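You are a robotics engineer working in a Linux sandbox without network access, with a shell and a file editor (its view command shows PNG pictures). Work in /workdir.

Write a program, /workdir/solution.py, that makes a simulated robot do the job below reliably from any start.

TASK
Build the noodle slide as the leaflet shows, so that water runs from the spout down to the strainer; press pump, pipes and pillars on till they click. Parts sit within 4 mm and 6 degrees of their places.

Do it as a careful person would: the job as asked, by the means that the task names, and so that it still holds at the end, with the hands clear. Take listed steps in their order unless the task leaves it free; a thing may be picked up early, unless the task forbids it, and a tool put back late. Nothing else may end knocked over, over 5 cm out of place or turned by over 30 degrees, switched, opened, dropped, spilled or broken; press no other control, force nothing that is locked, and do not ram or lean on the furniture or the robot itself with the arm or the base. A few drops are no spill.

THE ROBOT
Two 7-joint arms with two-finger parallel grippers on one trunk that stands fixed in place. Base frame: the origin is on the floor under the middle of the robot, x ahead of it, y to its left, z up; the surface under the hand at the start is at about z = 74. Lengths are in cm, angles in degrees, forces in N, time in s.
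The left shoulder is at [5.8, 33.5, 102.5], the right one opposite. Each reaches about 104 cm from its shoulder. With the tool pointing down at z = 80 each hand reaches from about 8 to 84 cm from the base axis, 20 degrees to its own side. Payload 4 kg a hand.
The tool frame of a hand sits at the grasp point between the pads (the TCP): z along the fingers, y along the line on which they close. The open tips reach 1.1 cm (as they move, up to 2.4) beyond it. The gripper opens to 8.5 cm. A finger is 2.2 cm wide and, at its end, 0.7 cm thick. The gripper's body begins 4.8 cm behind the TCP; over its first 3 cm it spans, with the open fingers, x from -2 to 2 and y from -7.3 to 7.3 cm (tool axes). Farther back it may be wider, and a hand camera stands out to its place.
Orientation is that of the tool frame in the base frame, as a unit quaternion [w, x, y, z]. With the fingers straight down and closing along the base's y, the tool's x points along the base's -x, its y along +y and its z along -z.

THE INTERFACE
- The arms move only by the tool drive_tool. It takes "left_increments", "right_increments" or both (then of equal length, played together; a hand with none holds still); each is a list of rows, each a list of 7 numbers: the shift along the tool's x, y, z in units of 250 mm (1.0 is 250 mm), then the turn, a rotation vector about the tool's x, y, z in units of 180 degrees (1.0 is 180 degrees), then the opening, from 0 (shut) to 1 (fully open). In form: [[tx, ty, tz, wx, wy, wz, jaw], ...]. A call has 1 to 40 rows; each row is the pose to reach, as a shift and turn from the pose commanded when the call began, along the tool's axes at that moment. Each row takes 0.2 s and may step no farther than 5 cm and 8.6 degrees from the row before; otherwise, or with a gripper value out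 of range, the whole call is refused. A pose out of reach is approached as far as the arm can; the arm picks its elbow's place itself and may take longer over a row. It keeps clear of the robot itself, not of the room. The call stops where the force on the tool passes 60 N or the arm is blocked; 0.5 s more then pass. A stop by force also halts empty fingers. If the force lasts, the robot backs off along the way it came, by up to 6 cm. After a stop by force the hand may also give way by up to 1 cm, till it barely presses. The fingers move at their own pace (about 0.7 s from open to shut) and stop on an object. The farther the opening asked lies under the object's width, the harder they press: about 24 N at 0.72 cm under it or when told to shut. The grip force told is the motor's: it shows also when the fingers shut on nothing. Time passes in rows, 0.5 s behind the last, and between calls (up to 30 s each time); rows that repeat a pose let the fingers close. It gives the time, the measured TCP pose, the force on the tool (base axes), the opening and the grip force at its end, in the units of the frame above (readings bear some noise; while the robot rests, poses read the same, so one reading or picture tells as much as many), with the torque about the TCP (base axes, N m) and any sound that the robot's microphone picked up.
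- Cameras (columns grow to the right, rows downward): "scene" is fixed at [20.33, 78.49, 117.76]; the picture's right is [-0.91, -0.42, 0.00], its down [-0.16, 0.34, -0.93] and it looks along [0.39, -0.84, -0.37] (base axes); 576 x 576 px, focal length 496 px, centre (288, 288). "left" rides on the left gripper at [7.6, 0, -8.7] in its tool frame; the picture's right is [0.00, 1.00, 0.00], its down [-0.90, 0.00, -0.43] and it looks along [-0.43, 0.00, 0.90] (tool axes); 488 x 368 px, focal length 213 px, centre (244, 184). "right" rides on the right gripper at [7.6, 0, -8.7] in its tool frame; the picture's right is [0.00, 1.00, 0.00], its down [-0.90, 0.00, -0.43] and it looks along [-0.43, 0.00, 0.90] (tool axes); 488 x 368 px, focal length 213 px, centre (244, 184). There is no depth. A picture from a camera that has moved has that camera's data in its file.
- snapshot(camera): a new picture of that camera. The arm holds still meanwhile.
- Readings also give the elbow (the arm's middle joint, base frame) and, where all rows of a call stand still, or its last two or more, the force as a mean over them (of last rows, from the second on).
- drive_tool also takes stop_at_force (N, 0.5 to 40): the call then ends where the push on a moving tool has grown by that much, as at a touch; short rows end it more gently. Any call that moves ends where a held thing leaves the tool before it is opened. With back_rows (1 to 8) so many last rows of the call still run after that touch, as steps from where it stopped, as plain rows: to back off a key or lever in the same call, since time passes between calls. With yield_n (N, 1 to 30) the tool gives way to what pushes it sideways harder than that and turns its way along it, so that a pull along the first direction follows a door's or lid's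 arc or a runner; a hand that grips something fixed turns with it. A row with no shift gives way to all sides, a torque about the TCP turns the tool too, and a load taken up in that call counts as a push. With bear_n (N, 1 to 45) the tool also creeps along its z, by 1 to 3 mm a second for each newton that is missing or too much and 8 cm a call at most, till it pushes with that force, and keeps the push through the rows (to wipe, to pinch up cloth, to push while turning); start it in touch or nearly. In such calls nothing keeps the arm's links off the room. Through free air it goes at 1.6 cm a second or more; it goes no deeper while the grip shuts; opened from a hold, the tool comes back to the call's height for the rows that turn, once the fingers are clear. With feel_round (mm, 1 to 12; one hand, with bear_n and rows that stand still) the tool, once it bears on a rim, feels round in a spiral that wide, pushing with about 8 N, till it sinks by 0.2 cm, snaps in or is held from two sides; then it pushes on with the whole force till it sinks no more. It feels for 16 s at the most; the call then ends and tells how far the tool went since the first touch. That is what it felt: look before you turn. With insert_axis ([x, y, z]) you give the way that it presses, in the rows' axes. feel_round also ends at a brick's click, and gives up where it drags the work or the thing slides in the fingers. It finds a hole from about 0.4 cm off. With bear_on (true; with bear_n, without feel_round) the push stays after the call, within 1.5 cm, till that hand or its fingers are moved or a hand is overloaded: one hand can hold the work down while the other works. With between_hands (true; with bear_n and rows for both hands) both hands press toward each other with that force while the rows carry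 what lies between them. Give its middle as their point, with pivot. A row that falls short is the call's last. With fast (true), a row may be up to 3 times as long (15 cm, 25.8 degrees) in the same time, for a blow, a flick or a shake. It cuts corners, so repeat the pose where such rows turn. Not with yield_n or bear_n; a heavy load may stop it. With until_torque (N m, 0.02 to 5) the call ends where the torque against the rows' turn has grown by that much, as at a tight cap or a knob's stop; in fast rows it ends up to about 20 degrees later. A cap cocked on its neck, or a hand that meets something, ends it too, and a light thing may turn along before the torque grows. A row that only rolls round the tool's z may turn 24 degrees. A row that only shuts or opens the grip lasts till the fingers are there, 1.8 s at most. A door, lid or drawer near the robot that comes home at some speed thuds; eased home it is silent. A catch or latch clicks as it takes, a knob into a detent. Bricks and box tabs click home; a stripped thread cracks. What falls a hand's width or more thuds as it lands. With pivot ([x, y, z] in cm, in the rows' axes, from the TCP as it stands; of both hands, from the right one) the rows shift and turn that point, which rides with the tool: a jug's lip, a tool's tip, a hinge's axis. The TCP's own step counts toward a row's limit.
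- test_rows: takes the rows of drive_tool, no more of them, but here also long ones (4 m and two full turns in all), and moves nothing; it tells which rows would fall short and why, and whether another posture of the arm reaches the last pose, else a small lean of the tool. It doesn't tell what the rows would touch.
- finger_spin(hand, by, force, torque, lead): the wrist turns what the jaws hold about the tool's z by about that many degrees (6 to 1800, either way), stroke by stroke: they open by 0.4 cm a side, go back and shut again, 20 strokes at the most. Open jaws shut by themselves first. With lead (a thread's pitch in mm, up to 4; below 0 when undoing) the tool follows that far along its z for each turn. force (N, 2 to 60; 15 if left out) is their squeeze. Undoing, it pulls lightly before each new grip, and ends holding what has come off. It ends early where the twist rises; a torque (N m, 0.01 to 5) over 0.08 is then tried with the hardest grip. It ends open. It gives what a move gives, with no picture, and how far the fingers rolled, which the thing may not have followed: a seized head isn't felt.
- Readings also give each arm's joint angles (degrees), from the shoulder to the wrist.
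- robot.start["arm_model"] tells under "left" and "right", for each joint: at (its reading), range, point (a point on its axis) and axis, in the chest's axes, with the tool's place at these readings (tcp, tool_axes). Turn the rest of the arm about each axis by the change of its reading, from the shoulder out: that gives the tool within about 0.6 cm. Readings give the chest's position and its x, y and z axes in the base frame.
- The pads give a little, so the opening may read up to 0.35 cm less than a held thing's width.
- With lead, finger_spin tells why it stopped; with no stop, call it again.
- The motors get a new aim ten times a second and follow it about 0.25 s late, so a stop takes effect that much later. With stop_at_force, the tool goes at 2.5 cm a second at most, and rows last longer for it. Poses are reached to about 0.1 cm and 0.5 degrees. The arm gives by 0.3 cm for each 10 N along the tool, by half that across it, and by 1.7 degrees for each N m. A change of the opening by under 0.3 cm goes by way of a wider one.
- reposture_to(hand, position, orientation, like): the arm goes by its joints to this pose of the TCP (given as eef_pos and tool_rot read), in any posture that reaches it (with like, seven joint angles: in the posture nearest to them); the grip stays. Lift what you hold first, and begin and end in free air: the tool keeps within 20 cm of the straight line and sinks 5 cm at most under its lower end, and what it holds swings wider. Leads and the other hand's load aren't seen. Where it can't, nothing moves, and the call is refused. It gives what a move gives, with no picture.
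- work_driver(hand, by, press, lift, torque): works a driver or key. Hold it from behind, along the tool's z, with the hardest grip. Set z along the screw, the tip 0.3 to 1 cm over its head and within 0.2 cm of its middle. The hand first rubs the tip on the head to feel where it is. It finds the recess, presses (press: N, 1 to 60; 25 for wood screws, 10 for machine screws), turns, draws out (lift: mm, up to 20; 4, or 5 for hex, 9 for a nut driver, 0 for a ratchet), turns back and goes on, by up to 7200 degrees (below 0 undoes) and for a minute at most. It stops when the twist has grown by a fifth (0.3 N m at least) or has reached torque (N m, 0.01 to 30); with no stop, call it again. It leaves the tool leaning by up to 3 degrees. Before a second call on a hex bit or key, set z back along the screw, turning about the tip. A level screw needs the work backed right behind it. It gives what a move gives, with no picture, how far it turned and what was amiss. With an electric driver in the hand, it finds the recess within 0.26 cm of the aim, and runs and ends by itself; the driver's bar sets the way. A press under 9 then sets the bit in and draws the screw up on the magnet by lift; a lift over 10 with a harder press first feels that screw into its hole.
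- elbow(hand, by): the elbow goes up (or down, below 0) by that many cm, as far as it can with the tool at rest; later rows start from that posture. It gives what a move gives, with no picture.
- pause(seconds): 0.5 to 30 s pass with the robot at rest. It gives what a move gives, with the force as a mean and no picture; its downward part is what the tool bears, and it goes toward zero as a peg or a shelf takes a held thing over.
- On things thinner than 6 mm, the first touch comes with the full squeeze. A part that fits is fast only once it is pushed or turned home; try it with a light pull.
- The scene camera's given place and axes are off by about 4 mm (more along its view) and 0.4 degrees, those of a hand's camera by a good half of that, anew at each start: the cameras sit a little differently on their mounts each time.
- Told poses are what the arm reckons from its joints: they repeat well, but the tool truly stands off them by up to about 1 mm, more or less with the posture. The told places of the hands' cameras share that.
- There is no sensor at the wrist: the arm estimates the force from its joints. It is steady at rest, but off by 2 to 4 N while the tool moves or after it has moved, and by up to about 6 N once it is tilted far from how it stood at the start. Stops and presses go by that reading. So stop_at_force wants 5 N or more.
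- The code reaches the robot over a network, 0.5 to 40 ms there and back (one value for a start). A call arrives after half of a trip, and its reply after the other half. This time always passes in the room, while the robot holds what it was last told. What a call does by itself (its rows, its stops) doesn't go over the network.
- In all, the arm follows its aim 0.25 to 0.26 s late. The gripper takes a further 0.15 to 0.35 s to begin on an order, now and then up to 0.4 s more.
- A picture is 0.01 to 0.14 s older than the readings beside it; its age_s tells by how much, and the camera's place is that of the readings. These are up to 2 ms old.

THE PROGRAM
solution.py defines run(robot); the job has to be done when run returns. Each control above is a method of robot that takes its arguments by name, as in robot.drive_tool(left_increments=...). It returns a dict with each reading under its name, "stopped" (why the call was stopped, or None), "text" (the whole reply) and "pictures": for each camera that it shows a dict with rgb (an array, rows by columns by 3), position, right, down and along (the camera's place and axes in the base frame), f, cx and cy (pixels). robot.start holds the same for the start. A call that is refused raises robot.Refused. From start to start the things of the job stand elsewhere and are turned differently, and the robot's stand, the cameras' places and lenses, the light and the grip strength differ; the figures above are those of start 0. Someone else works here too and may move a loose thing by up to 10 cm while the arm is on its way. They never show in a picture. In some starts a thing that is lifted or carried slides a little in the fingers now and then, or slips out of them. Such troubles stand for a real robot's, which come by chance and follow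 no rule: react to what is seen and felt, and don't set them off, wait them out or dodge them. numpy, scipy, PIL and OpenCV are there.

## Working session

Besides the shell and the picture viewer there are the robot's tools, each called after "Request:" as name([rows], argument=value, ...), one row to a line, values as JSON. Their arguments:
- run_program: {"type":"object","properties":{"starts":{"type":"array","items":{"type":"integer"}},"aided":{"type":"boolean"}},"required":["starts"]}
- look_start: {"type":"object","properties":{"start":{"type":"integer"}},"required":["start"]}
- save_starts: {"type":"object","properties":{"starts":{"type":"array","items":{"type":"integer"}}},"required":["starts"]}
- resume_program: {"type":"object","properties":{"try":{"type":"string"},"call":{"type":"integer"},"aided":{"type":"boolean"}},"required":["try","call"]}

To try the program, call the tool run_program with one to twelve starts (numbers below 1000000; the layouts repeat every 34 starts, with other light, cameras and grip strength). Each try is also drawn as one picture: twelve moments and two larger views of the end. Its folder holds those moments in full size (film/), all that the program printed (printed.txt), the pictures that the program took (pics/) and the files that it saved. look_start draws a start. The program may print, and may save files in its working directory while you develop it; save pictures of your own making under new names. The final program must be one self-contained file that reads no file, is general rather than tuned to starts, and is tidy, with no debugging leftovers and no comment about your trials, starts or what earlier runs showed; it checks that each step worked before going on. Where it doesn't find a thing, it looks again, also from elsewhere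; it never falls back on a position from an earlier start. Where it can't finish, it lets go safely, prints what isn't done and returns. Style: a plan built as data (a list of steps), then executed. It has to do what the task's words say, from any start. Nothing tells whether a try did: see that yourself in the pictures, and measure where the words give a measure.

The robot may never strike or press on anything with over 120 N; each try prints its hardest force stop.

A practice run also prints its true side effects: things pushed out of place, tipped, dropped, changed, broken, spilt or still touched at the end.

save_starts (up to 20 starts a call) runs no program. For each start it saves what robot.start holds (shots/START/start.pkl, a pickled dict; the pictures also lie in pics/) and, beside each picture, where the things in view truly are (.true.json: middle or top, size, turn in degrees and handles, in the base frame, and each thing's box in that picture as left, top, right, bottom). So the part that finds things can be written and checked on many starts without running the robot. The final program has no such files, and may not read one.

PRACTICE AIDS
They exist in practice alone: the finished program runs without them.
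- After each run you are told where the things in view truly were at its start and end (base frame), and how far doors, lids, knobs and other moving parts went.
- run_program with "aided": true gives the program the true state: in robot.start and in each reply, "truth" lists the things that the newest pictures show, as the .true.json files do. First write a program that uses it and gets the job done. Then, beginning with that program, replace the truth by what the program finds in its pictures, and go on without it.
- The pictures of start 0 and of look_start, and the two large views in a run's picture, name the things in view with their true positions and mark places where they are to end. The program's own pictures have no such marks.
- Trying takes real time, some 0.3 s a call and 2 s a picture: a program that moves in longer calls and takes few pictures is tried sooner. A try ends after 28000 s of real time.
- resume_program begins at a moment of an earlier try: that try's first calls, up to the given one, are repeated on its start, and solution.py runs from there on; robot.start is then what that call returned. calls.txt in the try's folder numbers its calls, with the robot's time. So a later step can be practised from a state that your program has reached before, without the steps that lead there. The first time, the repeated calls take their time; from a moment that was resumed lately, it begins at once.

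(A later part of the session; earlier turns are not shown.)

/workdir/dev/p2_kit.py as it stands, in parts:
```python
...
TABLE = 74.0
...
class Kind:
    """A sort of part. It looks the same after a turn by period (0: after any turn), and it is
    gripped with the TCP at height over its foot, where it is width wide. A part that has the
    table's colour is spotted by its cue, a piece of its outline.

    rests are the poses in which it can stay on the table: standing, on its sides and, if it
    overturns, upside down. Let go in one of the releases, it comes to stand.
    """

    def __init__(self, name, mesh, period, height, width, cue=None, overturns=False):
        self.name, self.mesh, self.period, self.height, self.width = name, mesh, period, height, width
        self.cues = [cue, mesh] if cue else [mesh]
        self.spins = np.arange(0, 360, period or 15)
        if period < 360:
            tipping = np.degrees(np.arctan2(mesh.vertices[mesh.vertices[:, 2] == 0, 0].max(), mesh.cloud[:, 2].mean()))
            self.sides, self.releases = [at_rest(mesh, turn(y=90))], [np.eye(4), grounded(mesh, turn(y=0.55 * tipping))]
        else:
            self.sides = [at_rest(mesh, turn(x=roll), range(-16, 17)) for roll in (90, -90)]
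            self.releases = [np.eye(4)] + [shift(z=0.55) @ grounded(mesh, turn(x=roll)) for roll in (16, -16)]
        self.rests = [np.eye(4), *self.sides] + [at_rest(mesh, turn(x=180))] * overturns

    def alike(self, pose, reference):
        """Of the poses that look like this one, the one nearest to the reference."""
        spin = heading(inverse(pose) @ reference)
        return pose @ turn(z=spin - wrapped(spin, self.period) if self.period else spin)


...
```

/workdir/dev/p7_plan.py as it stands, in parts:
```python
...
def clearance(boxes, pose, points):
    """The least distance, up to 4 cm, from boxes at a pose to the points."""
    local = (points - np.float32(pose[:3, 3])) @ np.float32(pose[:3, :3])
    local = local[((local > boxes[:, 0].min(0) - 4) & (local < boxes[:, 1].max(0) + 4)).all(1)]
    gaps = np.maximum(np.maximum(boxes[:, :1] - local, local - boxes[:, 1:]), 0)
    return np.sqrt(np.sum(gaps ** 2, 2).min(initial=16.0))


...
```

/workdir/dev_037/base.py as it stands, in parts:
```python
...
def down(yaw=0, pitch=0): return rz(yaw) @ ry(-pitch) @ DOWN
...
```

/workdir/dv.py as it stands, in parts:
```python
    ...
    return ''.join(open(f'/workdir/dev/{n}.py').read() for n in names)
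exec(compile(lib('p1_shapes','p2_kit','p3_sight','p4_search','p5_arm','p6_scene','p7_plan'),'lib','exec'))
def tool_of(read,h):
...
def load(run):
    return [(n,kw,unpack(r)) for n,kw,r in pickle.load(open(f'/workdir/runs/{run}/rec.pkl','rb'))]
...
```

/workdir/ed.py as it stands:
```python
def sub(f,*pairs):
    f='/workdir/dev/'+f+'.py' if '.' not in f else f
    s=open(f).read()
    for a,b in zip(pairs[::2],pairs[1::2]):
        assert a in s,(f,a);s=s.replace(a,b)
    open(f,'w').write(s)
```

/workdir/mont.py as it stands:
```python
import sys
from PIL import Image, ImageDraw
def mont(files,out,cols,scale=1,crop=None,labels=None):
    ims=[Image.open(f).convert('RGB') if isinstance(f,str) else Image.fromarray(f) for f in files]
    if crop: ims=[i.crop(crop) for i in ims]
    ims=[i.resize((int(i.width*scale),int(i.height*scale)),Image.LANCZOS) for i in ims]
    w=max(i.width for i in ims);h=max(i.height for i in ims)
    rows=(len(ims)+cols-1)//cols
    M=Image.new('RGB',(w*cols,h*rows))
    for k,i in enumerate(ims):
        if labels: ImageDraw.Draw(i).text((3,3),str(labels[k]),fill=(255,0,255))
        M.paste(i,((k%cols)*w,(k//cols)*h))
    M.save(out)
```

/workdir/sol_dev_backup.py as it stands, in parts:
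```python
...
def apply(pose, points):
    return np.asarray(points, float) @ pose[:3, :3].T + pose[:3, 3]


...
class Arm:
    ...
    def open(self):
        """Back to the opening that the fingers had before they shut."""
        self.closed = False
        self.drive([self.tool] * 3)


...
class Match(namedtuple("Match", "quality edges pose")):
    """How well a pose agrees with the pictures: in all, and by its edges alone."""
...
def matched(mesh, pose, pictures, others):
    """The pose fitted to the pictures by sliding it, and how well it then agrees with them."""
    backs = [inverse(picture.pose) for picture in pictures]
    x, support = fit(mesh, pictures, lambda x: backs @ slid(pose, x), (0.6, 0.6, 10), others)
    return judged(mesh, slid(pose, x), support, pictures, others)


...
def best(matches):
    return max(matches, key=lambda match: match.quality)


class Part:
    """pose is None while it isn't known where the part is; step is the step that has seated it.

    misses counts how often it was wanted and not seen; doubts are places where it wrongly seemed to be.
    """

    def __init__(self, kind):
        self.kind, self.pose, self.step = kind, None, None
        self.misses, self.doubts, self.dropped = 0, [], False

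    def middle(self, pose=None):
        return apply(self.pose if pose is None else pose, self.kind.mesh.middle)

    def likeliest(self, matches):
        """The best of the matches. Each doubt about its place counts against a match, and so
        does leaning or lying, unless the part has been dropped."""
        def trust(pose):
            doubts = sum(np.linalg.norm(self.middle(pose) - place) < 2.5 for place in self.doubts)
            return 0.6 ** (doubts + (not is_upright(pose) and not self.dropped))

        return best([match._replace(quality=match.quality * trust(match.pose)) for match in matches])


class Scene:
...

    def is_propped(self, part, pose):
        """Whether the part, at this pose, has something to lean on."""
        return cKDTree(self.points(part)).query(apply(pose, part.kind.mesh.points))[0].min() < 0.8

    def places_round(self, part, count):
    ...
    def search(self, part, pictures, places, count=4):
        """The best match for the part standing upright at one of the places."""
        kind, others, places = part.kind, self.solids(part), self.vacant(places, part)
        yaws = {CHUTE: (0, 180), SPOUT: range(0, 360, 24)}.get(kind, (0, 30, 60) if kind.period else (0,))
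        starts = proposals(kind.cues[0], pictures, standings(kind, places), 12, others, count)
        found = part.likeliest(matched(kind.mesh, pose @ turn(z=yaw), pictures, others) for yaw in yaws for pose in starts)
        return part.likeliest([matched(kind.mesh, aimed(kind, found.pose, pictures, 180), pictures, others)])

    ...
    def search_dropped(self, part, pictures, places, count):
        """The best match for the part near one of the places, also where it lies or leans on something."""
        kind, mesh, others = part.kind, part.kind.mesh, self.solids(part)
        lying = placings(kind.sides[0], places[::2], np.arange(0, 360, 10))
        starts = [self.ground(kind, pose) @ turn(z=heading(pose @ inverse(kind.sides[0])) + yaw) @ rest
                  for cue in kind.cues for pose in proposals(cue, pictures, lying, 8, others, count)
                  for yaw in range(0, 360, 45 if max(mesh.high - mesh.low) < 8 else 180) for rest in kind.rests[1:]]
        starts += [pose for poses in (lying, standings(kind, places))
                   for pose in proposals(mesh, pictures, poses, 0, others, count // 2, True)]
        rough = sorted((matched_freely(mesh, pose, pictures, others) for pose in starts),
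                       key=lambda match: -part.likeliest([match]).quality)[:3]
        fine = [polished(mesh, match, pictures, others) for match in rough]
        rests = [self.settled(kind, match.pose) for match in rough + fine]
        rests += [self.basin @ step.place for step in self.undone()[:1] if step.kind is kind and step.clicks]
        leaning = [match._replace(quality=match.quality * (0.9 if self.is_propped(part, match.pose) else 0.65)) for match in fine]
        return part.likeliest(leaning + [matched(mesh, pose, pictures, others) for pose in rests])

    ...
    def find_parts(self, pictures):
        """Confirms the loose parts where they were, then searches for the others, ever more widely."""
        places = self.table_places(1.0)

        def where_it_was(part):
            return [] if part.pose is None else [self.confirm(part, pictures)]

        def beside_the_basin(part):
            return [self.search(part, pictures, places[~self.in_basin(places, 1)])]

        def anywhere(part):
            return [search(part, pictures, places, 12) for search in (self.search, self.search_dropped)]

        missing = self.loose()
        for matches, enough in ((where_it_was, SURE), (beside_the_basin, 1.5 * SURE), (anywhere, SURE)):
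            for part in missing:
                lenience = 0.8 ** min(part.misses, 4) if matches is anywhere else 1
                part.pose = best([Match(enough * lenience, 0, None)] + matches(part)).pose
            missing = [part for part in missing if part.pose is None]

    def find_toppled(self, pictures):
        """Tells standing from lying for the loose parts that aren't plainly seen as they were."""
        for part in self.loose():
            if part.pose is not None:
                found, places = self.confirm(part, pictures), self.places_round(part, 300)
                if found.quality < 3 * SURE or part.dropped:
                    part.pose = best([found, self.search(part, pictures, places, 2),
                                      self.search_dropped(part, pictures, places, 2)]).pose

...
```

```bash
cd /workdir && python chk.py 043 | grep -E "^043" | cut -c1-200; grep -E "TEST DROP|left the tool|find_toppled|plan_detour|plan_drag|rearrange  |!! (attempt|look)|thud" runs/043_start146/trace.txt | cut -c1-200 | awk '/TEST DROP spout/{f=1} f' | head -16; for r in 147 148 149; do grep -B6 "attempt the white pillar isn't" runs/043_start$r/trace.txt | cut -c1-200;  grep -A12 "attempt the white pillar isn't" runs/043_start$r/trace.txt | grep -o "white pillar:[^]]*]"; done; python - <<'E'
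from dv import *
for run,w in (('043_start146','spout'),('043_start147','white pillar'),('043_start148','white pillar'),('043_start149','white pillar')):
    L=pickle.load(open(f'runs/{run}/rec.pkl','rb'));last=None;out=[]
    for c,(n,kw,r) in enumerate(L):
        for t in r.get('truth') or []:
            if w in t['name']:
                v=(t['centre'],t['tilt'])
                if v!=last: out.append((c,v))
                last=v
    print(run,out[:7])
E
```

```text
043_start144 OK worst 0.11cm 2.6deg basin yaw 0.4 feels 1 minq 0.18
043_start145 OK worst 0.09cm 0.7deg basin yaw -0.3 feels 4 minq 0.14
043_start146 ['chute d12.85 y89 t0', 'chute d19.08 y179 t0', 'chute d17.18 y91 t0', 'brown pipe d15.47 y0 t95', 'spout d31.23 y41 t172'] worst 0.12cm 1.3deg basin yaw -0.7 feels 8 minq 0.18
043_start147 OK worst 0.16cm 3.0deg basin yaw 0.0 feels 0 minq 0.18
043_start148 OK worst 0.11cm 1.0deg basin yaw 0.0 feels 1 minq 0.12
043_start149 OK worst 0.07cm 0.2deg basin yaw -0.2 feels 2 minq 0.22
[497] TEST DROP spout [-11.47   4.08  28.81]
[498]    !! attempt the spout slipped out of the fingers
[518]     find_toppled ->  spout:[75.5 -4.5 73.1]60 30s
[518] rearrange  (spout) 0
[518]     plan_detour ->   
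[518]     plan_drag ->   21s
[518]    !! attempt no grip on the spout was within reach
[538]     find_toppled ->  spout:[46.   5.3 77.7]154 41s
[538] rearrange  (spout) 1
[538]     plan_detour ->   6s
[538] rearrange  (chute) 0
[538]     plan_detour -> (T(2.7 right chute <[43.08 -1.83 90.  ] yaw-90.4 lean0.0> tilt0 o5.9 [2.   0.   3.56] 0 0) <[34.57 21.88 74.  ] yaw0.0 lean0.0>)  14s
[556] rearrange  (spout) 0
[556]     plan_detour ->   
[556] rearrange  (chute) 0
[556]     plan_detour -> (T(0.1 left chute <[ 49.91 -11.98  86.  ] yaw-0.4 lean0.0> tilt0 o5.9 [0.  0.  3.7] 0 0) <[58.57 24.88 74.  ] yaw0.0 lean0.0>)  9s
[164]     fit_part ->   23s
[164] attempt  press the white pillar onto the white peg 0
[164] pick  T(2.2 left white pillar <[ 39.88 -26.96  74.  ] yaw12.4 lean0.0> tilt0 o4.7 [0.  0.  2.9] 90 180)
[169]     relocate ->  white pillar<[ 31.29 -25.49  74.  ] yaw108.6 lean0.0> 
[169]    !! pick the white pillar isn't where it was
[169]    !! fit_part the white pillar isn't where it was
[169]    !! attempt the white pillar isn't where it was
white pillar:[ 31.2 -25.5]
[162] attempt  press the white pillar onto the white peg 0
[162] pick  T(3.0 right white pillar <[ 67.45 -39.49  74.  ] yaw8.6 lean0.0> tilt0 o4.7 [0.  0.  2.9] 180 180)
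[166]     relocate ->  white pillar<[ 68.11 -39.81  74.  ] yaw-172.9 lean0.0> 
[168]       {'stop_at_force': 9.0} -> [68.09, -39.82, 76.85] F[0.5, -1.1, 2.0] w4.72  
[170]    !! pick the white pillar isn't where it was
[170]    !! fit_part the white pillar isn't where it was
[170]    !! attempt the white pillar isn't where it was
white pillar:[ 73.2 -40.5]
[271] attempt  press the white pillar onto the white peg 0
[271] pick  T(4.3 right white pillar <[ 37.6  -42.27  74.  ] yaw-9.5 lean0.0> tilt6 o4.7 [0.  0.  2.9] 180 180)
[276]     relocate ->  white pillar<[ 38.09 -42.23  74.  ] yaw172.6 lean0.0> 
[278]       {'stop_at_force': 9.0} -> [38.12, -42.33, 76.91] F[-1.1, 0.1, 1.7] w4.69  
[280]    !! pick the white pillar isn't where it was
[280]    !! fit_part the white pillar isn't where it was
[280]    !! attempt the white pillar isn't where it was
white pillar:[ 43.6 -40.3]
043_start146 [(0, ([30.9, 1.0, 75.6], 0)), (496, ([34.5, 1.4, 101.7], 0)), (497, ([43.4, 0.1, 94.1], 172)), (546, ([43.3, 0.1, 94.1], 172)), (548, ([43.3, 0.1, 105.1], 172)), (549, ([32.5, 22.2, 105.1], 172)), (550, ([32.6, 22.1, 81.0], 172))]
043_start147 [(0, ([39.8, -26.8, 76.4], 0)), (168, ([31.3, -25.4, 76.4], 0)), (198, ([31.4, -25.4, 76.4], 0)), (200, ([31.2, -25.5, 94.3], 0)), (201, ([53.2, 15.3, 94.7], 0)), (202, ([53.1, 15.4, 80.0], 0)), (204, ([53.0, 15.4, 78.8], 1))]
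043_start148 [(0, ([67.3, -39.7, 76.4], 0)), (165, ([67.7, -39.8, 76.4], 0)), (166, ([68.4, -39.9, 76.4], 0)), (167, ([73.2, -40.5, 76.4], 0)), (200, ([73.2, -40.6, 76.4], 0)), (202, ([73.2, -40.6, 88.3], 0)), (203, ([53.2, 0.6, 88.5], 0))]
043_start149 [(0, ([37.7, -42.3, 76.4], 0)), (275, ([39.3, -41.8, 76.4], 0)), (277, ([43.6, -40.3, 76.4], 0)), (311, ([43.6, -40.3, 96.4], 0)), (312, ([53.2, 15.2, 96.4], 1)), (313, ([53.1, 15.3, 80.1], 0)), (315, ([53.1, 15.3, 78.4], 0))]
```

```bash
cd /workdir && grep -hE "find_toppled ->  [a-z]" /dev/null; for r in 040_start137 040_start139 040_start142 040_start143 043_start144 043_start145 043_start147 043_start148 043_start149; do grep -E "find_toppled ->  [a-z]" runs/$r/trace.txt | cut -c1-110 | sed "s/^/$r /"; done; (timeout 560 python t64.py 043_start146:518 040_start140:894 > o1.txt 2>&1 &) ; sleep 1
```

```text
040_start139 [190]     find_toppled ->  strainer:[43.2 -1.3 78. ]73 73s
040_start139 [452]     find_toppled ->  chute:[40.  21.2 76.9]20 63s
040_start142 [137]     find_toppled ->  red pot:[55.2 -4.5 77.1]12 160s
040_start142 [341]     find_toppled ->  yellow pillar:[ 49.2 -16.7  79.5]88 168s
040_start143 [212]     find_toppled ->  blue pillar:[69.5 -3.1 75.9]96 154s
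040_start143 [392]     find_toppled ->  chute:[62.2 -4.6 82.2]38 83s
043_start145 [326]     find_toppled ->  chute:[55.4 26.8 76.5]8 54s
043_start147 [243]     find_toppled ->  blue pillar:[52.6  0.4 75.9]96 129s
043_start147 [280]     find_toppled ->  blue pillar:[ 34.4 -19.   75.3]96 130s
043_start147 [469]     find_toppled ->  chute:[40.6 21.7 79.7]77 17s
043_start147 [506]     find_toppled ->  chute:[ 52.5 -19.2  75.9]78 8s
043_start147 [600]     find_toppled ->  brown pipe:[ 54.4 -33.9  75.1]94 6s
043_start148 [263]     find_toppled ->  yellow pillar:[ 43.1 -14.9  77.3]80 103s
043_start148 [452]     find_toppled ->  chute:[54.3 21.8 75.9]78 25s
043_start149 [209]     find_toppled ->  green pipe:[ 45.3 -22.7  75.1]93 140s
043_start149 [409]     find_toppled ->  chute:[52.1 27.6 76.4]6 chute:[39.8 36.7 76.9]2 90s
```

```bash
cd /workdir && timeout 570 python t64.py 040_start139:190 040_start142:341 040_start143:212 043_start147:243 040_start143:392; cat o1.txt
```

```text
040_start139:190 strainer 73 [43.2, -1.4, 77.9] 0.13 d1.5 t10 upright 0.11 48s
040_start142:341 yellow pillar 88 [49.3, -16.6, 79.5] 0.14 d4.2 t-53 upright 0.08 19s
040_start143:212 blue pillar 96 [69.5, -3.0, 75.9] 0.28 d0.1 t0 upright 0.03 31s
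043_start147:243 blue pillar 96 [52.5, 0.5, 75.9] 0.31 d0.2 t0 upright 0.02 20s
040_start143:392 chute 5 [62.8, 0.7, 80.5] 0.19 d0.2 t9 upright 0.07 29s
040_start143:392 chute 23 [61.8, -3.3, 84.2] 0.21 d1.2 t5 upright 0.04 44s
043_start146:518 spout 172 [43.4, 0.1, 94.1] 0.07 d18.5 t-69 upright 0.03 52s
040_start140:894 spout 90 [19.3, 38.3, 1.1] 0.12 d88.8 t-90 upright 0.08 60s
```

```bash
cd /workdir && python - <<'E'
from ed import *
sub('p6_scene','''    def is_propped(self, part, pose):
        """Whether the part, at this pose, has something to lean on."""
        return cKDTree(self.points(part)).query(apply(pose, part.kind.mesh.points))[0].min() < 0.8
''','''    def weighed(self, part, match, resting):
        """The match, lowered where the part would be sunk in something, or would lean on nothing."""
        points, others = apply(match.pose, part.kind.mesh.points), self.points(part)
        if points[:, 2].min() < TABLE - 0.6 or clearance(part.kind.core, match.pose, others) == 0:
            return match._replace(quality=0.5 * match.quality)
        propped = cKDTree(others).query(points)[0].min() < 0.8
        return match if resting else match._replace(quality=(0.9 if propped else 0.65) * match.quality)
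''','''        leaning = [match._replace(quality=match.quality * (0.9 if self.is_propped(part, match.pose) else 0.65)) for match in fine]
        return part.likeliest(leaning + [matched(mesh, pose, pictures, others) for pose in rests])''',
'''        return part.likeliest([self.weighed(part, match, False) for match in fine]
                              + [self.weighed(part, matched(mesh, pose, pictures, others), True) for pose in rests])''',
'''    misses counts how often it was wanted and not seen; doubts are places where it wrongly seemed to be.
''','''    quality is that of its last match in a survey; misses counts how often it was wanted and not seen;
    doubts are places where it wrongly seemed to be.
''','self.misses, self.doubts, self.dropped = 0, [], False','self.quality, self.misses, self.doubts, self.dropped = 0.0, 0, [], False',
'part.pose = best([Match(enough * lenience, 0, None)] + matches(part)).pose','part.quality, _, part.pose = best([Match(enough * lenience, 0, None)] + matches(part))',
'''                    part.pose = best([found, self.search(part, pictures, places, 2),
                                      self.search_dropped(part, pictures, places, 2)]).pose''',
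'''                    part.quality, _, part.pose = best([self.weighed(part, found, True), self.search(part, pictures, places, 2),
                                                       self.search_dropped(part, pictures, places, 2)])''')
sub('p2_kit','''    overturns, upside down. Let go in one of the releases, it comes to stand.
''','''    overturns, upside down. Let go in one of the releases, it comes to stand. core is a box in
    its body, where nothing else can be; a hollow part has none.
''','''cue=None, overturns=False):''','''cue=None, overturns=False, hollow=False):''',
'''        self.spins = np.arange''','''        self.core = np.array([[(-0.35 * width, -0.35 * width, 1.5), (0.35 * width, 0.35 * width, height)]][hollow:])
        self.spins = np.arange''')
E
grep -n "^def clearance" -B3 -A8 dev/p7_plan.py | head -5; grep -n 'Kind("' dev/p2_kit.py
```

```text
8-SIDE_PITCHES = (42, 48, 54, 66, 72, 78, 90, 102, 114, 126, 132, 138)
9-
10-
11:def clearance(boxes, pose, points):
12-    """The least distance, up to 4 cm, from boxes at a pose to the points."""
129:CHUTE = Kind("chute", chute_mesh(), 360, 3.7, 4.4, overturns=True)
130:RED_PILLAR = Kind("red pillar", pillar_mesh(16.8, RED), 90, 13.0, 2.0)
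131:YELLOW_PILLAR = Kind("yellow pillar", pillar_mesh(12.8, YELLOW), 90, 9.0, 2.0)
132:BLUE_PILLAR = Kind("blue pillar", pillar_mesh(8.8, BLUE), 90, 5.4, 2.0)
133:WHITE_PILLAR = Kind("white pillar", pillar_mesh(4.8, WHITE), 90, 2.9, 3.2)
134:POT = Kind("red pot", cup_mesh(2.2, 2.48, RED, SCARLET, RED), 0, 3.5, 4.95, overturns=True)
135:STRAINER = Kind("strainer", cup_mesh(2.83, 3.87, TAN, TAN, PALE), 0, 4.2, 7.75, Mesh(lathe([(3.95, 4), (3.55, 4)], EDGE)), True)
136:SLEEVE = Kind("blue sleeve", Mesh(lathe([(1.9, 0), (2.16, 0), (2.16, 2.8), (1.9, 2.8), (1.9, 0)], CYAN)), 0, 3.0, 4.35)
137:GREEN_PIPE = Kind("green pipe", pipe_mesh(11.8, GREEN), 0, 8.2, 1.8)
138:BROWN_PIPE = Kind("brown pipe", pipe_mesh(8.6, BROWN), 0, 5.2, 1.8)
139:SPOUT = Kind("spout", spout_mesh(), 360, 2.9, 3.2, overturns=True)
140:PUMP = Kind("pump", pump_mesh(), 0, 3.0, 3.6)
```

```bash
cd /workdir; ls; wc -l dev/*.py solution.py; cat mk.sh; cat ed.py
```

```text
chk.py
close.pkl
dev
dev_016
dev_022
dev_030
dev_033
dev_037
dv.py
e.py
ed.py
fake.py
gains.npy
gains_old.npy
lab_start.pkl
mk.sh
mkt.sh
mont.py
mount0.pkl
o1.txt
o2.txt
o3.txt
o4.txt
pics
runs
sc_022_start37.pkl
sc_022_start47.pkl
sc_022_start49.pkl
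sc_022_start53.pkl
sc_022_start70.pkl
shots
sol_dev_backup.py
solution.py
spout.pkl
spout_scan.npy
spout_scan2.npy
start0
t1.py
t10.py
t11.py
t12.py
t13.py
t14.py
t15.py
t16.py
t17.py
t18.py
t19.py
t2.py
t20.py
t21.py
t22.py
t23.py
t24.py
t25.py
t26.py
t27.py
t28.py
t29.py
t3.py
t30.py
t31.py
t32.py
t33.py
t34.py
t35.py
t36.py
t37.py
t38.py
t39.py
t4.py
t40.py
t41.py
t42.py
t43.py
t44.py
t45.py
t46.py
t47.py
t48.py
t49.py
t5.py
t50.py
t51.py
t52.py
t53.py
t54.py
t55.py
t56.py
t57.py
t58.py
t59.py
t6.py
t60.py
t61.py
t62.py
t63.py
t64.py
t65.py
t66.py
t67.py
t68.py
t69.py
t7.py
t70.py
t71.py
t72.py
t73.py
t8.py
t9.py
util.py
v
    69 dev/base.py
    19 dev/e1.py
    54 dev/e2.py
    34 dev/e3.py
    42 dev/e4.py
    19 dev/e5.py
    13 dev/e6.py
     7 dev/e7.py
   158 dev/p1_shapes.py
   175 dev/p2_kit.py
   267 dev/p3_sight.py
    95 dev/p4_search.py
   176 dev/p5_arm.py
   325 dev/p6_scene.py
   260 dev/p7_plan.py
   326 dev/p8_build.py
    99 dev/rec.py
  1874 solution.py
  4012 total
#!/bin/bash
cd /workdir; cat dev/p1_shapes.py dev/p2_kit.py dev/p3_sight.py dev/p4_search.py dev/p5_arm.py dev/p6_scene.py dev/p7_plan.py dev/p8_build.py > solution.py
[ "$1" = final ] || cat dev/rec.py >> solution.py
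python -c "import solution" && wc -l solution.py
def sub(f,*pairs):
    f='/workdir/dev/'+f+'.py' if '.' not in f else f
    s=open(f).read()
    for a,b in zip(pairs[::2],pairs[1::2]):
        assert a in s,(f,a);s=s.replace(a,b)
    open(f,'w').write(s)
```

```bash
cd /workdir; cat dev/p1_shapes.py dev/p2_kit.py
```

```text
"""Builds the noodle slide in the order of its leaflet.

Every part is known as a small mesh. The hand cameras find the parts by fitting these meshes to
their pictures, a planner chooses hand, grip and path by reach and clearance, and each step of
PLAN is checked by feel and by sight before the next one begins. Lengths in cm, angles in degrees.
"""
import functools
import itertools
from collections import Counter, namedtuple

import cv2
import numpy as np
from scipy.spatial import cKDTree
from scipy.spatial.transform import Rotation

# ---------------------------------------------------------------- poses (4 x 4 matrices)

UP = np.array([0.0, 0.0, 1.0])


def shift(x=0.0, y=0.0, z=0.0):
    pose = np.eye(4)
    pose[:3, 3] = x, y, z
    return pose


def turn(x=0.0, y=0.0, z=0.0):
    """The turn by a rotation vector."""
    pose = np.eye(4)
    pose[:3, :3] = cv2.Rodrigues(np.radians([x, y, z], dtype=float))[0]
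    return pose


def twist(v):
    return shift(*v[:3]) @ turn(*v[3:6])


def inverse(pose):
    back = np.eye(4)
    back[:3, :3] = pose[:3, :3].T
    back[:3, 3] = -pose[:3, 3] @ pose[:3, :3]
    return back


def apply(pose, points):
    return np.asarray(points, float) @ pose[:3, :3].T + pose[:3, 3]


def rotation_vector(pose):
    return Rotation.from_matrix(pose[:3, :3]).as_rotvec(degrees=True)


def angle_between(a, b):
    return np.linalg.norm(rotation_vector(inverse(a) @ b))


def turned_about(pose, point, vector):
    return shift(*point) @ turn(*vector) @ shift(*-np.asarray(point)) @ pose


def heading(pose):
    return np.degrees(np.arctan2(pose[1, 0] - pose[0, 1], pose[0, 0] + pose[1, 1]))


def lean(pose):
    return np.degrees(np.arccos(np.clip(pose[2, 2], -1, 1)))


def is_upright(pose):
    return bool(lean(pose) < 6)


def is_fallen(pose):
    return bool(lean(pose) > 45)


def distance(a, b):
    return np.linalg.norm(a[:3, 3] - b[:3, 3])


def wrapped(angle, period=360.0):
    return (angle + period / 2) % period - period / 2


def unit(v):
    return v / (np.linalg.norm(v, axis=-1, keepdims=True) + 1e-12)


def lattice(xs, ys, pitch, z):
    """Points on a level grid between the given bounds."""
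    x, y = np.meshgrid(np.arange(xs[0], xs[1] + 1e-6, pitch), np.arange(ys[0], ys[1] + 1e-6, pitch))
    return np.stack([x.ravel(), y.ravel(), np.full(x.size, z)], 1)


# ---------------------------------------------------------------- meshes

# EDGE isn't a colour: it stands for any sharp change of colour.
DARK, WHITE, RED, YELLOW, BLUE, CYAN, GREEN, LIME, BROWN, TAN, PALE, SCARLET, EDGE = range(13)


def skin(rings, colour):
    """Triangles from each ring of points to the next, and their colours."""
    a, b, c, d = rings[:-1, :-1], rings[:-1, 1:], rings[1:, 1:], rings[1:, :-1]
    triangles = np.stack([np.stack([a, b, c], 2), np.stack([a, c, d], 2)], 2).reshape(-1, 3, 3)
    return triangles, np.repeat(np.broadcast_to(colour, len(a)), 2 * a.shape[1])


def lathe(profile, colour, sides=24, arc=360.0, start=0.0):
    """The skin swept by a profile of (radius, height) that runs outward, up and inward."""
    angles = np.radians(start + np.linspace(0, arc, sides + 1))
    return skin(np.array([[(r * np.cos(a), r * np.sin(a), z) for a in angles] for r, z in profile]), colour)


def square(profile, colour):
    """The same with a square section; the profile gives half widths."""
    return lathe([(r * np.sqrt(2), z) for r, z in profile], colour, 4, start=45)


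def block(low, high, colour):
    triangles, colours = square([(0, 0), (0.5, 0), (0.5, 1), (0, 1)], colour)
    return (triangles + (0.5, 0.5, 0)) * np.subtract(high, low) + low, colours


def moved(pose, piece):
    return apply(pose, piece[0]), piece[1]


class Mesh:
    """Coloured triangles, the edges between them and a cloud of points on them."""

    def __init__(self, *pieces):
        corners = np.concatenate([p[0] for p in pieces])
        normals = np.cross(corners[:, 1] - corners[:, 0], corners[:, 2] - corners[:, 0])
        areas = np.linalg.norm(normals, axis=1) / 2
        real = areas > 1e-6
        self.corners, self.normals = corners[real], unit(normals[real])
        self.colours = np.concatenate([p[1] for p in pieces])[real]
        self.low, self.high = corners.min((0, 1)), corners.max((0, 1))
        self.box = np.array([(self.low, self.high)])
        self.middle = (self.low + self.high) / 2
        self.radius = np.linalg.norm(corners - self.middle, axis=2).max()

        self.vertices, index = np.unique(self.corners.reshape(-1, 3).round(4) + 0.0, axis=0, return_inverse=True)
        sharing = {}
        for face, triple in enumerate(index.reshape(-1, 3)):
            for pair in itertools.combinations(sorted(triple), 2):
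                sharing.setdefault(pair, []).append(face)
        self.ends = self.vertices[np.array(list(sharing))]
        self.sides = np.array([(faces[0], faces[-1]) for faces in sharing.values()])
        first, second = self.sides.T
        self.creases = ((np.sum(self.normals[first] * self.normals[second], 1) < 0.77)
                        | (self.colours[first] != self.colours[second]) | (first == second))

        random = np.random.default_rng(0)
        self.cloud_faces = random.choice(real.sum(), int(min(5 * areas.sum(), 4000)) + 20, p=areas[real] / areas[real].sum())
        mix = random.dirichlet((1, 1, 1), len(self.cloud_faces))
        self.cloud = np.einsum("nk,nkd->nd", mix, self.corners[self.cloud_faces])
        self.points = np.concatenate([self.cloud, self.vertices])


# ---------------------------------------------------------------- the kit

TABLE = 74.0
FLOOR = 0.6
PEG = 1.0
POSTS = {"red": (-8.5, 1.6), "yellow": (-1.6, -8.5), "blue": (8.5, -1.6), "white": (1.6, 8.5)}
PUMP_PEG = (-4.5, 4.5)
STRAINER_RING = (-9.1, 9.5)
POT_RINGS = ((-2.1, -2.55), (3.5, -0.37))


def pillar_mesh(height, colour):
    shoulder = height - 1.3
    return Mesh(square([(0, 0), (0.7, 0), (1.58, 0), (1.58, 1.8), (0.98, 1.8), (0.98, shoulder), (0.68, shoulder),
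                        (0.68, height - 0.05), (0, height - 0.05)], [DARK] + [colour] * 3 + [TAN] * 2 + [colour] * 2))


def pipe_mesh(height, colour):
    shoulder = height - 1.3
    return Mesh(lathe([(0, 0), (1.35, 0), (1.35, 1.5), (0.9, 2.0), (0.9, shoulder), (0.62, shoulder), (0.62, height),
                       (0.42, height), (0.42, shoulder), (0, shoulder)], [colour] * 7 + [DARK] * 2, 20))


def pump_mesh():
    return Mesh(lathe([(0, 0), (0.65, 0), (1.82, 0), (1.82, 3.25), (1.6, 3.48), (0.63, 3.48), (0.63, 4.78), (0.42, 4.78),
                       (0.42, 3.5), (0, 3.5)], [DARK] + [WHITE] * 6 + [DARK] * 2))


def cup_mesh(foot, rim, colour, foot_colour, rim_colour):
    return Mesh(lathe([(0, 0), (foot, 0), (foot, 0.75), (rim, 4), (rim - 0.22, 4), (foot - 0.22, 0.4), (0, 0.4)],
                      [foot_colour] + [colour] * 2 + [rim_colour] + [colour] * 2, 28))


def chute_mesh():
    """Water runs along +x; the socket stands at the origin."""
    back, wall, mouth, outer, inner = -9.11, -8.81, 9.14, 2.22, 1.97
    trough = [lathe([(0, back), (outer, back), (outer, mouth), (inner, mouth), (inner, wall), (0, wall)],
                    [GREEN, GREEN, LIME, LIME, GREEN], 12, 180, -90),
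              block((0, -outer, back), (0.01, outer, wall), GREEN)]
    trough += [block((0, side, wall), (0.01, side + outer - inner, mouth), GREEN) for side in (-outer, inner)]
    return Mesh(*[moved(shift(z=4.1) @ turn(y=94.1), piece) for piece in trough],
                block((-1.95, -1.4, 0), (1.95, 1.4, 1.5), GREEN))


def spout_mesh():
    """The nozzle points along +x; the cap stands at the origin."""
    circle = [(0, 0.47 * np.cos(a), 0.47 * np.sin(a)) for a in np.linspace(0, 2 * np.pi, 13)]
    bend = [shift(5.0, 0, 1.6) @ turn(y=angle) @ shift(z=0.8) for angle in (0, 30, 60, 90)]
    path = [bend[0] @ shift(-3.4), *bend, bend[-1] @ shift(0.9)]
    return Mesh(lathe([(0, 0), (1.61, 0), (1.61, 2.8), (1.3, 3.18), (0, 3.18)], GREEN),
                skin(np.array([apply(pose, circle) for pose in path]), PALE))


def mark_pieces():
    """The basin's coloured plates and pegs."""
    plates = [moved(shift(*POSTS[name], FLOOR), square([(1.94, 0), (0.68, 0), (0.68, PEG), (0, PEG)], colour))
              for name, colour in (("red", RED), ("yellow", YELLOW), ("blue", BLUE), ("white", WHITE))]
    return plates + [moved(shift(*PUMP_PEG, FLOOR), lathe([(0.61, 0), (0.61, PEG), (0, PEG)], WHITE, 16))]


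def wall_pieces():
    x, y = 14.0, 14.8
    return [block((*low, 0), (*high, 3.55), DARK) for low, high in
            (((-x, -y), (0.4 - x, y)), ((x - 0.4, -y), (x, y)), ((-x, -y), (x, 0.4 - y)), ((-x, y - 0.4), (x, y)))]


def ring_pieces():
    return [moved(shift(*place, FLOOR), lathe([(inner + 0.35, 0), (inner + 0.35, 0.55), (inner, 0.55), (inner, 0)], DARK))
            for place, inner in ((STRAINER_RING, 2.95), (POT_RINGS[0], 2.35), (POT_RINGS[1], 2.35))]


def leaflet_piece(ys, zs, colour):
    return moved(turn(y=27), block((0, ys[0], zs[0]), (0.1, ys[1], zs[1]), colour))


MARKS = Mesh(*mark_pieces())
BASIN = Mesh(*mark_pieces(), *wall_pieces(), *ring_pieces())
LEAFLET = Mesh(leaflet_piece((-21, 21), (0, 29.7), WHITE))
LEAFLET_PRINT = Mesh(*[leaflet_piece((y - 3, y + 3), (z, z + 4), DARK) for y in range(-16, 17, 8) for z in (11, 20)],
                     *[leaflet_piece(ys, (2, 7.5), DARK) for ys in ((-18, -11), (-6, 2))],
                     *[leaflet_piece((-21, 21), zs, WHITE) for zs in ((0, 1), (8.6, 9.8), (16.5, 19))],
                     *[leaflet_piece(ys, (0, 9), WHITE) for ys in ((-21, -18.5), (-10, -7), (3.5, 5), (19.8, 21))])


def grounded(mesh, pose):
    """The pose, shifted so that the mesh touches the ground with the middle of its axis over the origin."""
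    x, y, _ = apply(pose, mesh.middle * UP)
    return shift(-x, -y, -apply(pose, mesh.vertices)[:, 2].min()) @ pose


def at_rest(mesh, start, rolls=(0,)):
    """The pose near start in which the mesh's weight lies lowest."""
    weight = mesh.cloud.mean(0)
    poses = [grounded(mesh, turn(roll, pitch) @ start) for roll in rolls for pitch in np.arange(-20, 20.1, 0.5)]
    return min(poses, key=lambda pose: apply(pose, weight)[2])


class Kind:
    """A sort of part. It looks the same after a turn by period (0: after any turn), and it is
    gripped with the TCP at height over its foot, where it is width wide. A part that has the
    table's colour is spotted by its cue, a piece of its outline.

    rests are the poses in which it can stay on the table: standing, on its sides and, if it
    overturns, upside down. Let go in one of the releases, it comes to stand. core is a box in
    its body, where nothing else can be; a hollow part has none.
    """

    def __init__(self, name, mesh, period, height, width, cue=None, overturns=False, hollow=False):
        self.name, self.mesh, self.period, self.height, self.width = name, mesh, period, height, width
        self.cues = [cue, mesh] if cue else [mesh]
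        self.core = np.array([[(-0.35 * width, -0.35 * width, 1.5), (0.35 * width, 0.35 * width, height)]][hollow:])
        self.spins = np.arange(0, 360, period or 15)
        if period < 360:
            tipping = np.degrees(np.arctan2(mesh.vertices[mesh.vertices[:, 2] == 0, 0].max(), mesh.cloud[:, 2].mean()))
            self.sides, self.releases = [at_rest(mesh, turn(y=90))], [np.eye(4), grounded(mesh, turn(y=0.55 * tipping))]
        else:
            self.sides = [at_rest(mesh, turn(x=roll), range(-16, 17)) for roll in (90, -90)]
            self.releases = [np.eye(4)] + [shift(z=0.55) @ grounded(mesh, turn(x=roll)) for roll in (16, -16)]
        self.rests = [np.eye(4), *self.sides] + [at_rest(mesh, turn(x=180))] * overturns

    def alike(self, pose, reference):
        """Of the poses that look like this one, the one nearest to the reference."""
        spin = heading(inverse(pose) @ reference)
        return pose @ turn(z=spin - wrapped(spin, self.period) if self.period else spin)


CHUTE = Kind("chute", chute_mesh(), 360, 3.7, 4.4, overturns=True)
RED_PILLAR = Kind("red pillar", pillar_mesh(16.8, RED), 90, 13.0, 2.0)
YELLOW_PILLAR = Kind("yellow pillar", pillar_mesh(12.8, YELLOW), 90, 9.0, 2.0)
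BLUE_PILLAR = Kind("blue pillar", pillar_mesh(8.8, BLUE), 90, 5.4, 2.0)
WHITE_PILLAR = Kind("white pillar", pillar_mesh(4.8, WHITE), 90, 2.9, 3.2)
POT = Kind("red pot", cup_mesh(2.2, 2.48, RED, SCARLET, RED), 0, 3.5, 4.95, overturns=True)
STRAINER = Kind("strainer", cup_mesh(2.83, 3.87, TAN, TAN, PALE), 0, 4.2, 7.75, Mesh(lathe([(3.95, 4), (3.55, 4)], EDGE)), True)
SLEEVE = Kind("blue sleeve", Mesh(lathe([(1.9, 0), (2.16, 0), (2.16, 2.8), (1.9, 2.8), (1.9, 0)], CYAN)), 0, 3.0, 4.35)
GREEN_PIPE = Kind("green pipe", pipe_mesh(11.8, GREEN), 0, 8.2, 1.8)
BROWN_PIPE = Kind("brown pipe", pipe_mesh(8.6, BROWN), 0, 5.2, 1.8)
SPOUT = Kind("spout", spout_mesh(), 360, 2.9, 3.2, overturns=True)
PUMP = Kind("pump", pump_mesh(), 0, 3.0, 3.6)

# The easiest to tell come first.
KIT = [CHUTE] * 4 + [POT] * 2 + [RED_PILLAR, YELLOW_PILLAR, SLEEVE, BLUE_PILLAR, BROWN_PIPE, GREEN_PIPE, SPOUT,
                                 STRAINER, PUMP, WHITE_PILLAR]


# ---------------------------------------------------------------- the plan

Step = namedtuple("Step", "text kind place depth clicks")


def at(spot, z=FLOOR, yaw=0.0):
    """A place in the basin's frame."""
    return shift(*spot, z) @ turn(z=yaw)


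# depth is how far the part slides from first touch to its seat.
PLAN = [
    Step("press the pump onto the round peg", PUMP, at(PUMP_PEG), 1.0, True),
    Step("slip the blue sleeve over the pump", SLEEVE, at(PUMP_PEG), 3.5, False),
    Step("set a red pot into the near ring", POT, at(POT_RINGS[0]), 0.6, False),
    Step("set a red pot into the far ring", POT, at(POT_RINGS[1]), 0.6, False),
    Step("set the strainer into the large ring", STRAINER, at(STRAINER_RING), 0.6, False),
    Step("press the green pipe onto the pump", GREEN_PIPE, at(PUMP_PEG, 4.0), 1.3, True),
    Step("press the white pillar onto the white peg", WHITE_PILLAR, at(POSTS["white"]), 1.0, True),
    Step("press the blue pillar onto the blue peg", BLUE_PILLAR, at(POSTS["blue"]), 1.0, True),
    Step("press the yellow pillar onto the yellow peg", YELLOW_PILLAR, at(POSTS["yellow"]), 1.0, True),
    Step("press the red pillar onto the red peg", RED_PILLAR, at(POSTS["red"]), 1.0, True),
    Step("set a chute on the white pillar", CHUTE, at(POSTS["white"], 4.0, 180), 1.3, False),
    Step("set a chute on the blue pillar", CHUTE, at(POSTS["blue"], 8.0, 90), 1.3, False),
    Step("set a chute on the yellow pillar", CHUTE, at(POSTS["yellow"], 12.0, 0), 1.3, False),
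    Step("set a chute on the red pillar", CHUTE, at(POSTS["red"], 16.0, -90), 1.3, False),
    Step("press the brown pipe onto the green pipe", BROWN_PIPE, at(PUMP_PEG, 14.4), 1.3, True),
    Step("set the spout on the brown pipe, over the top chute", SPOUT, at(PUMP_PEG, 21.6, 135), 1.3, False),
]
```

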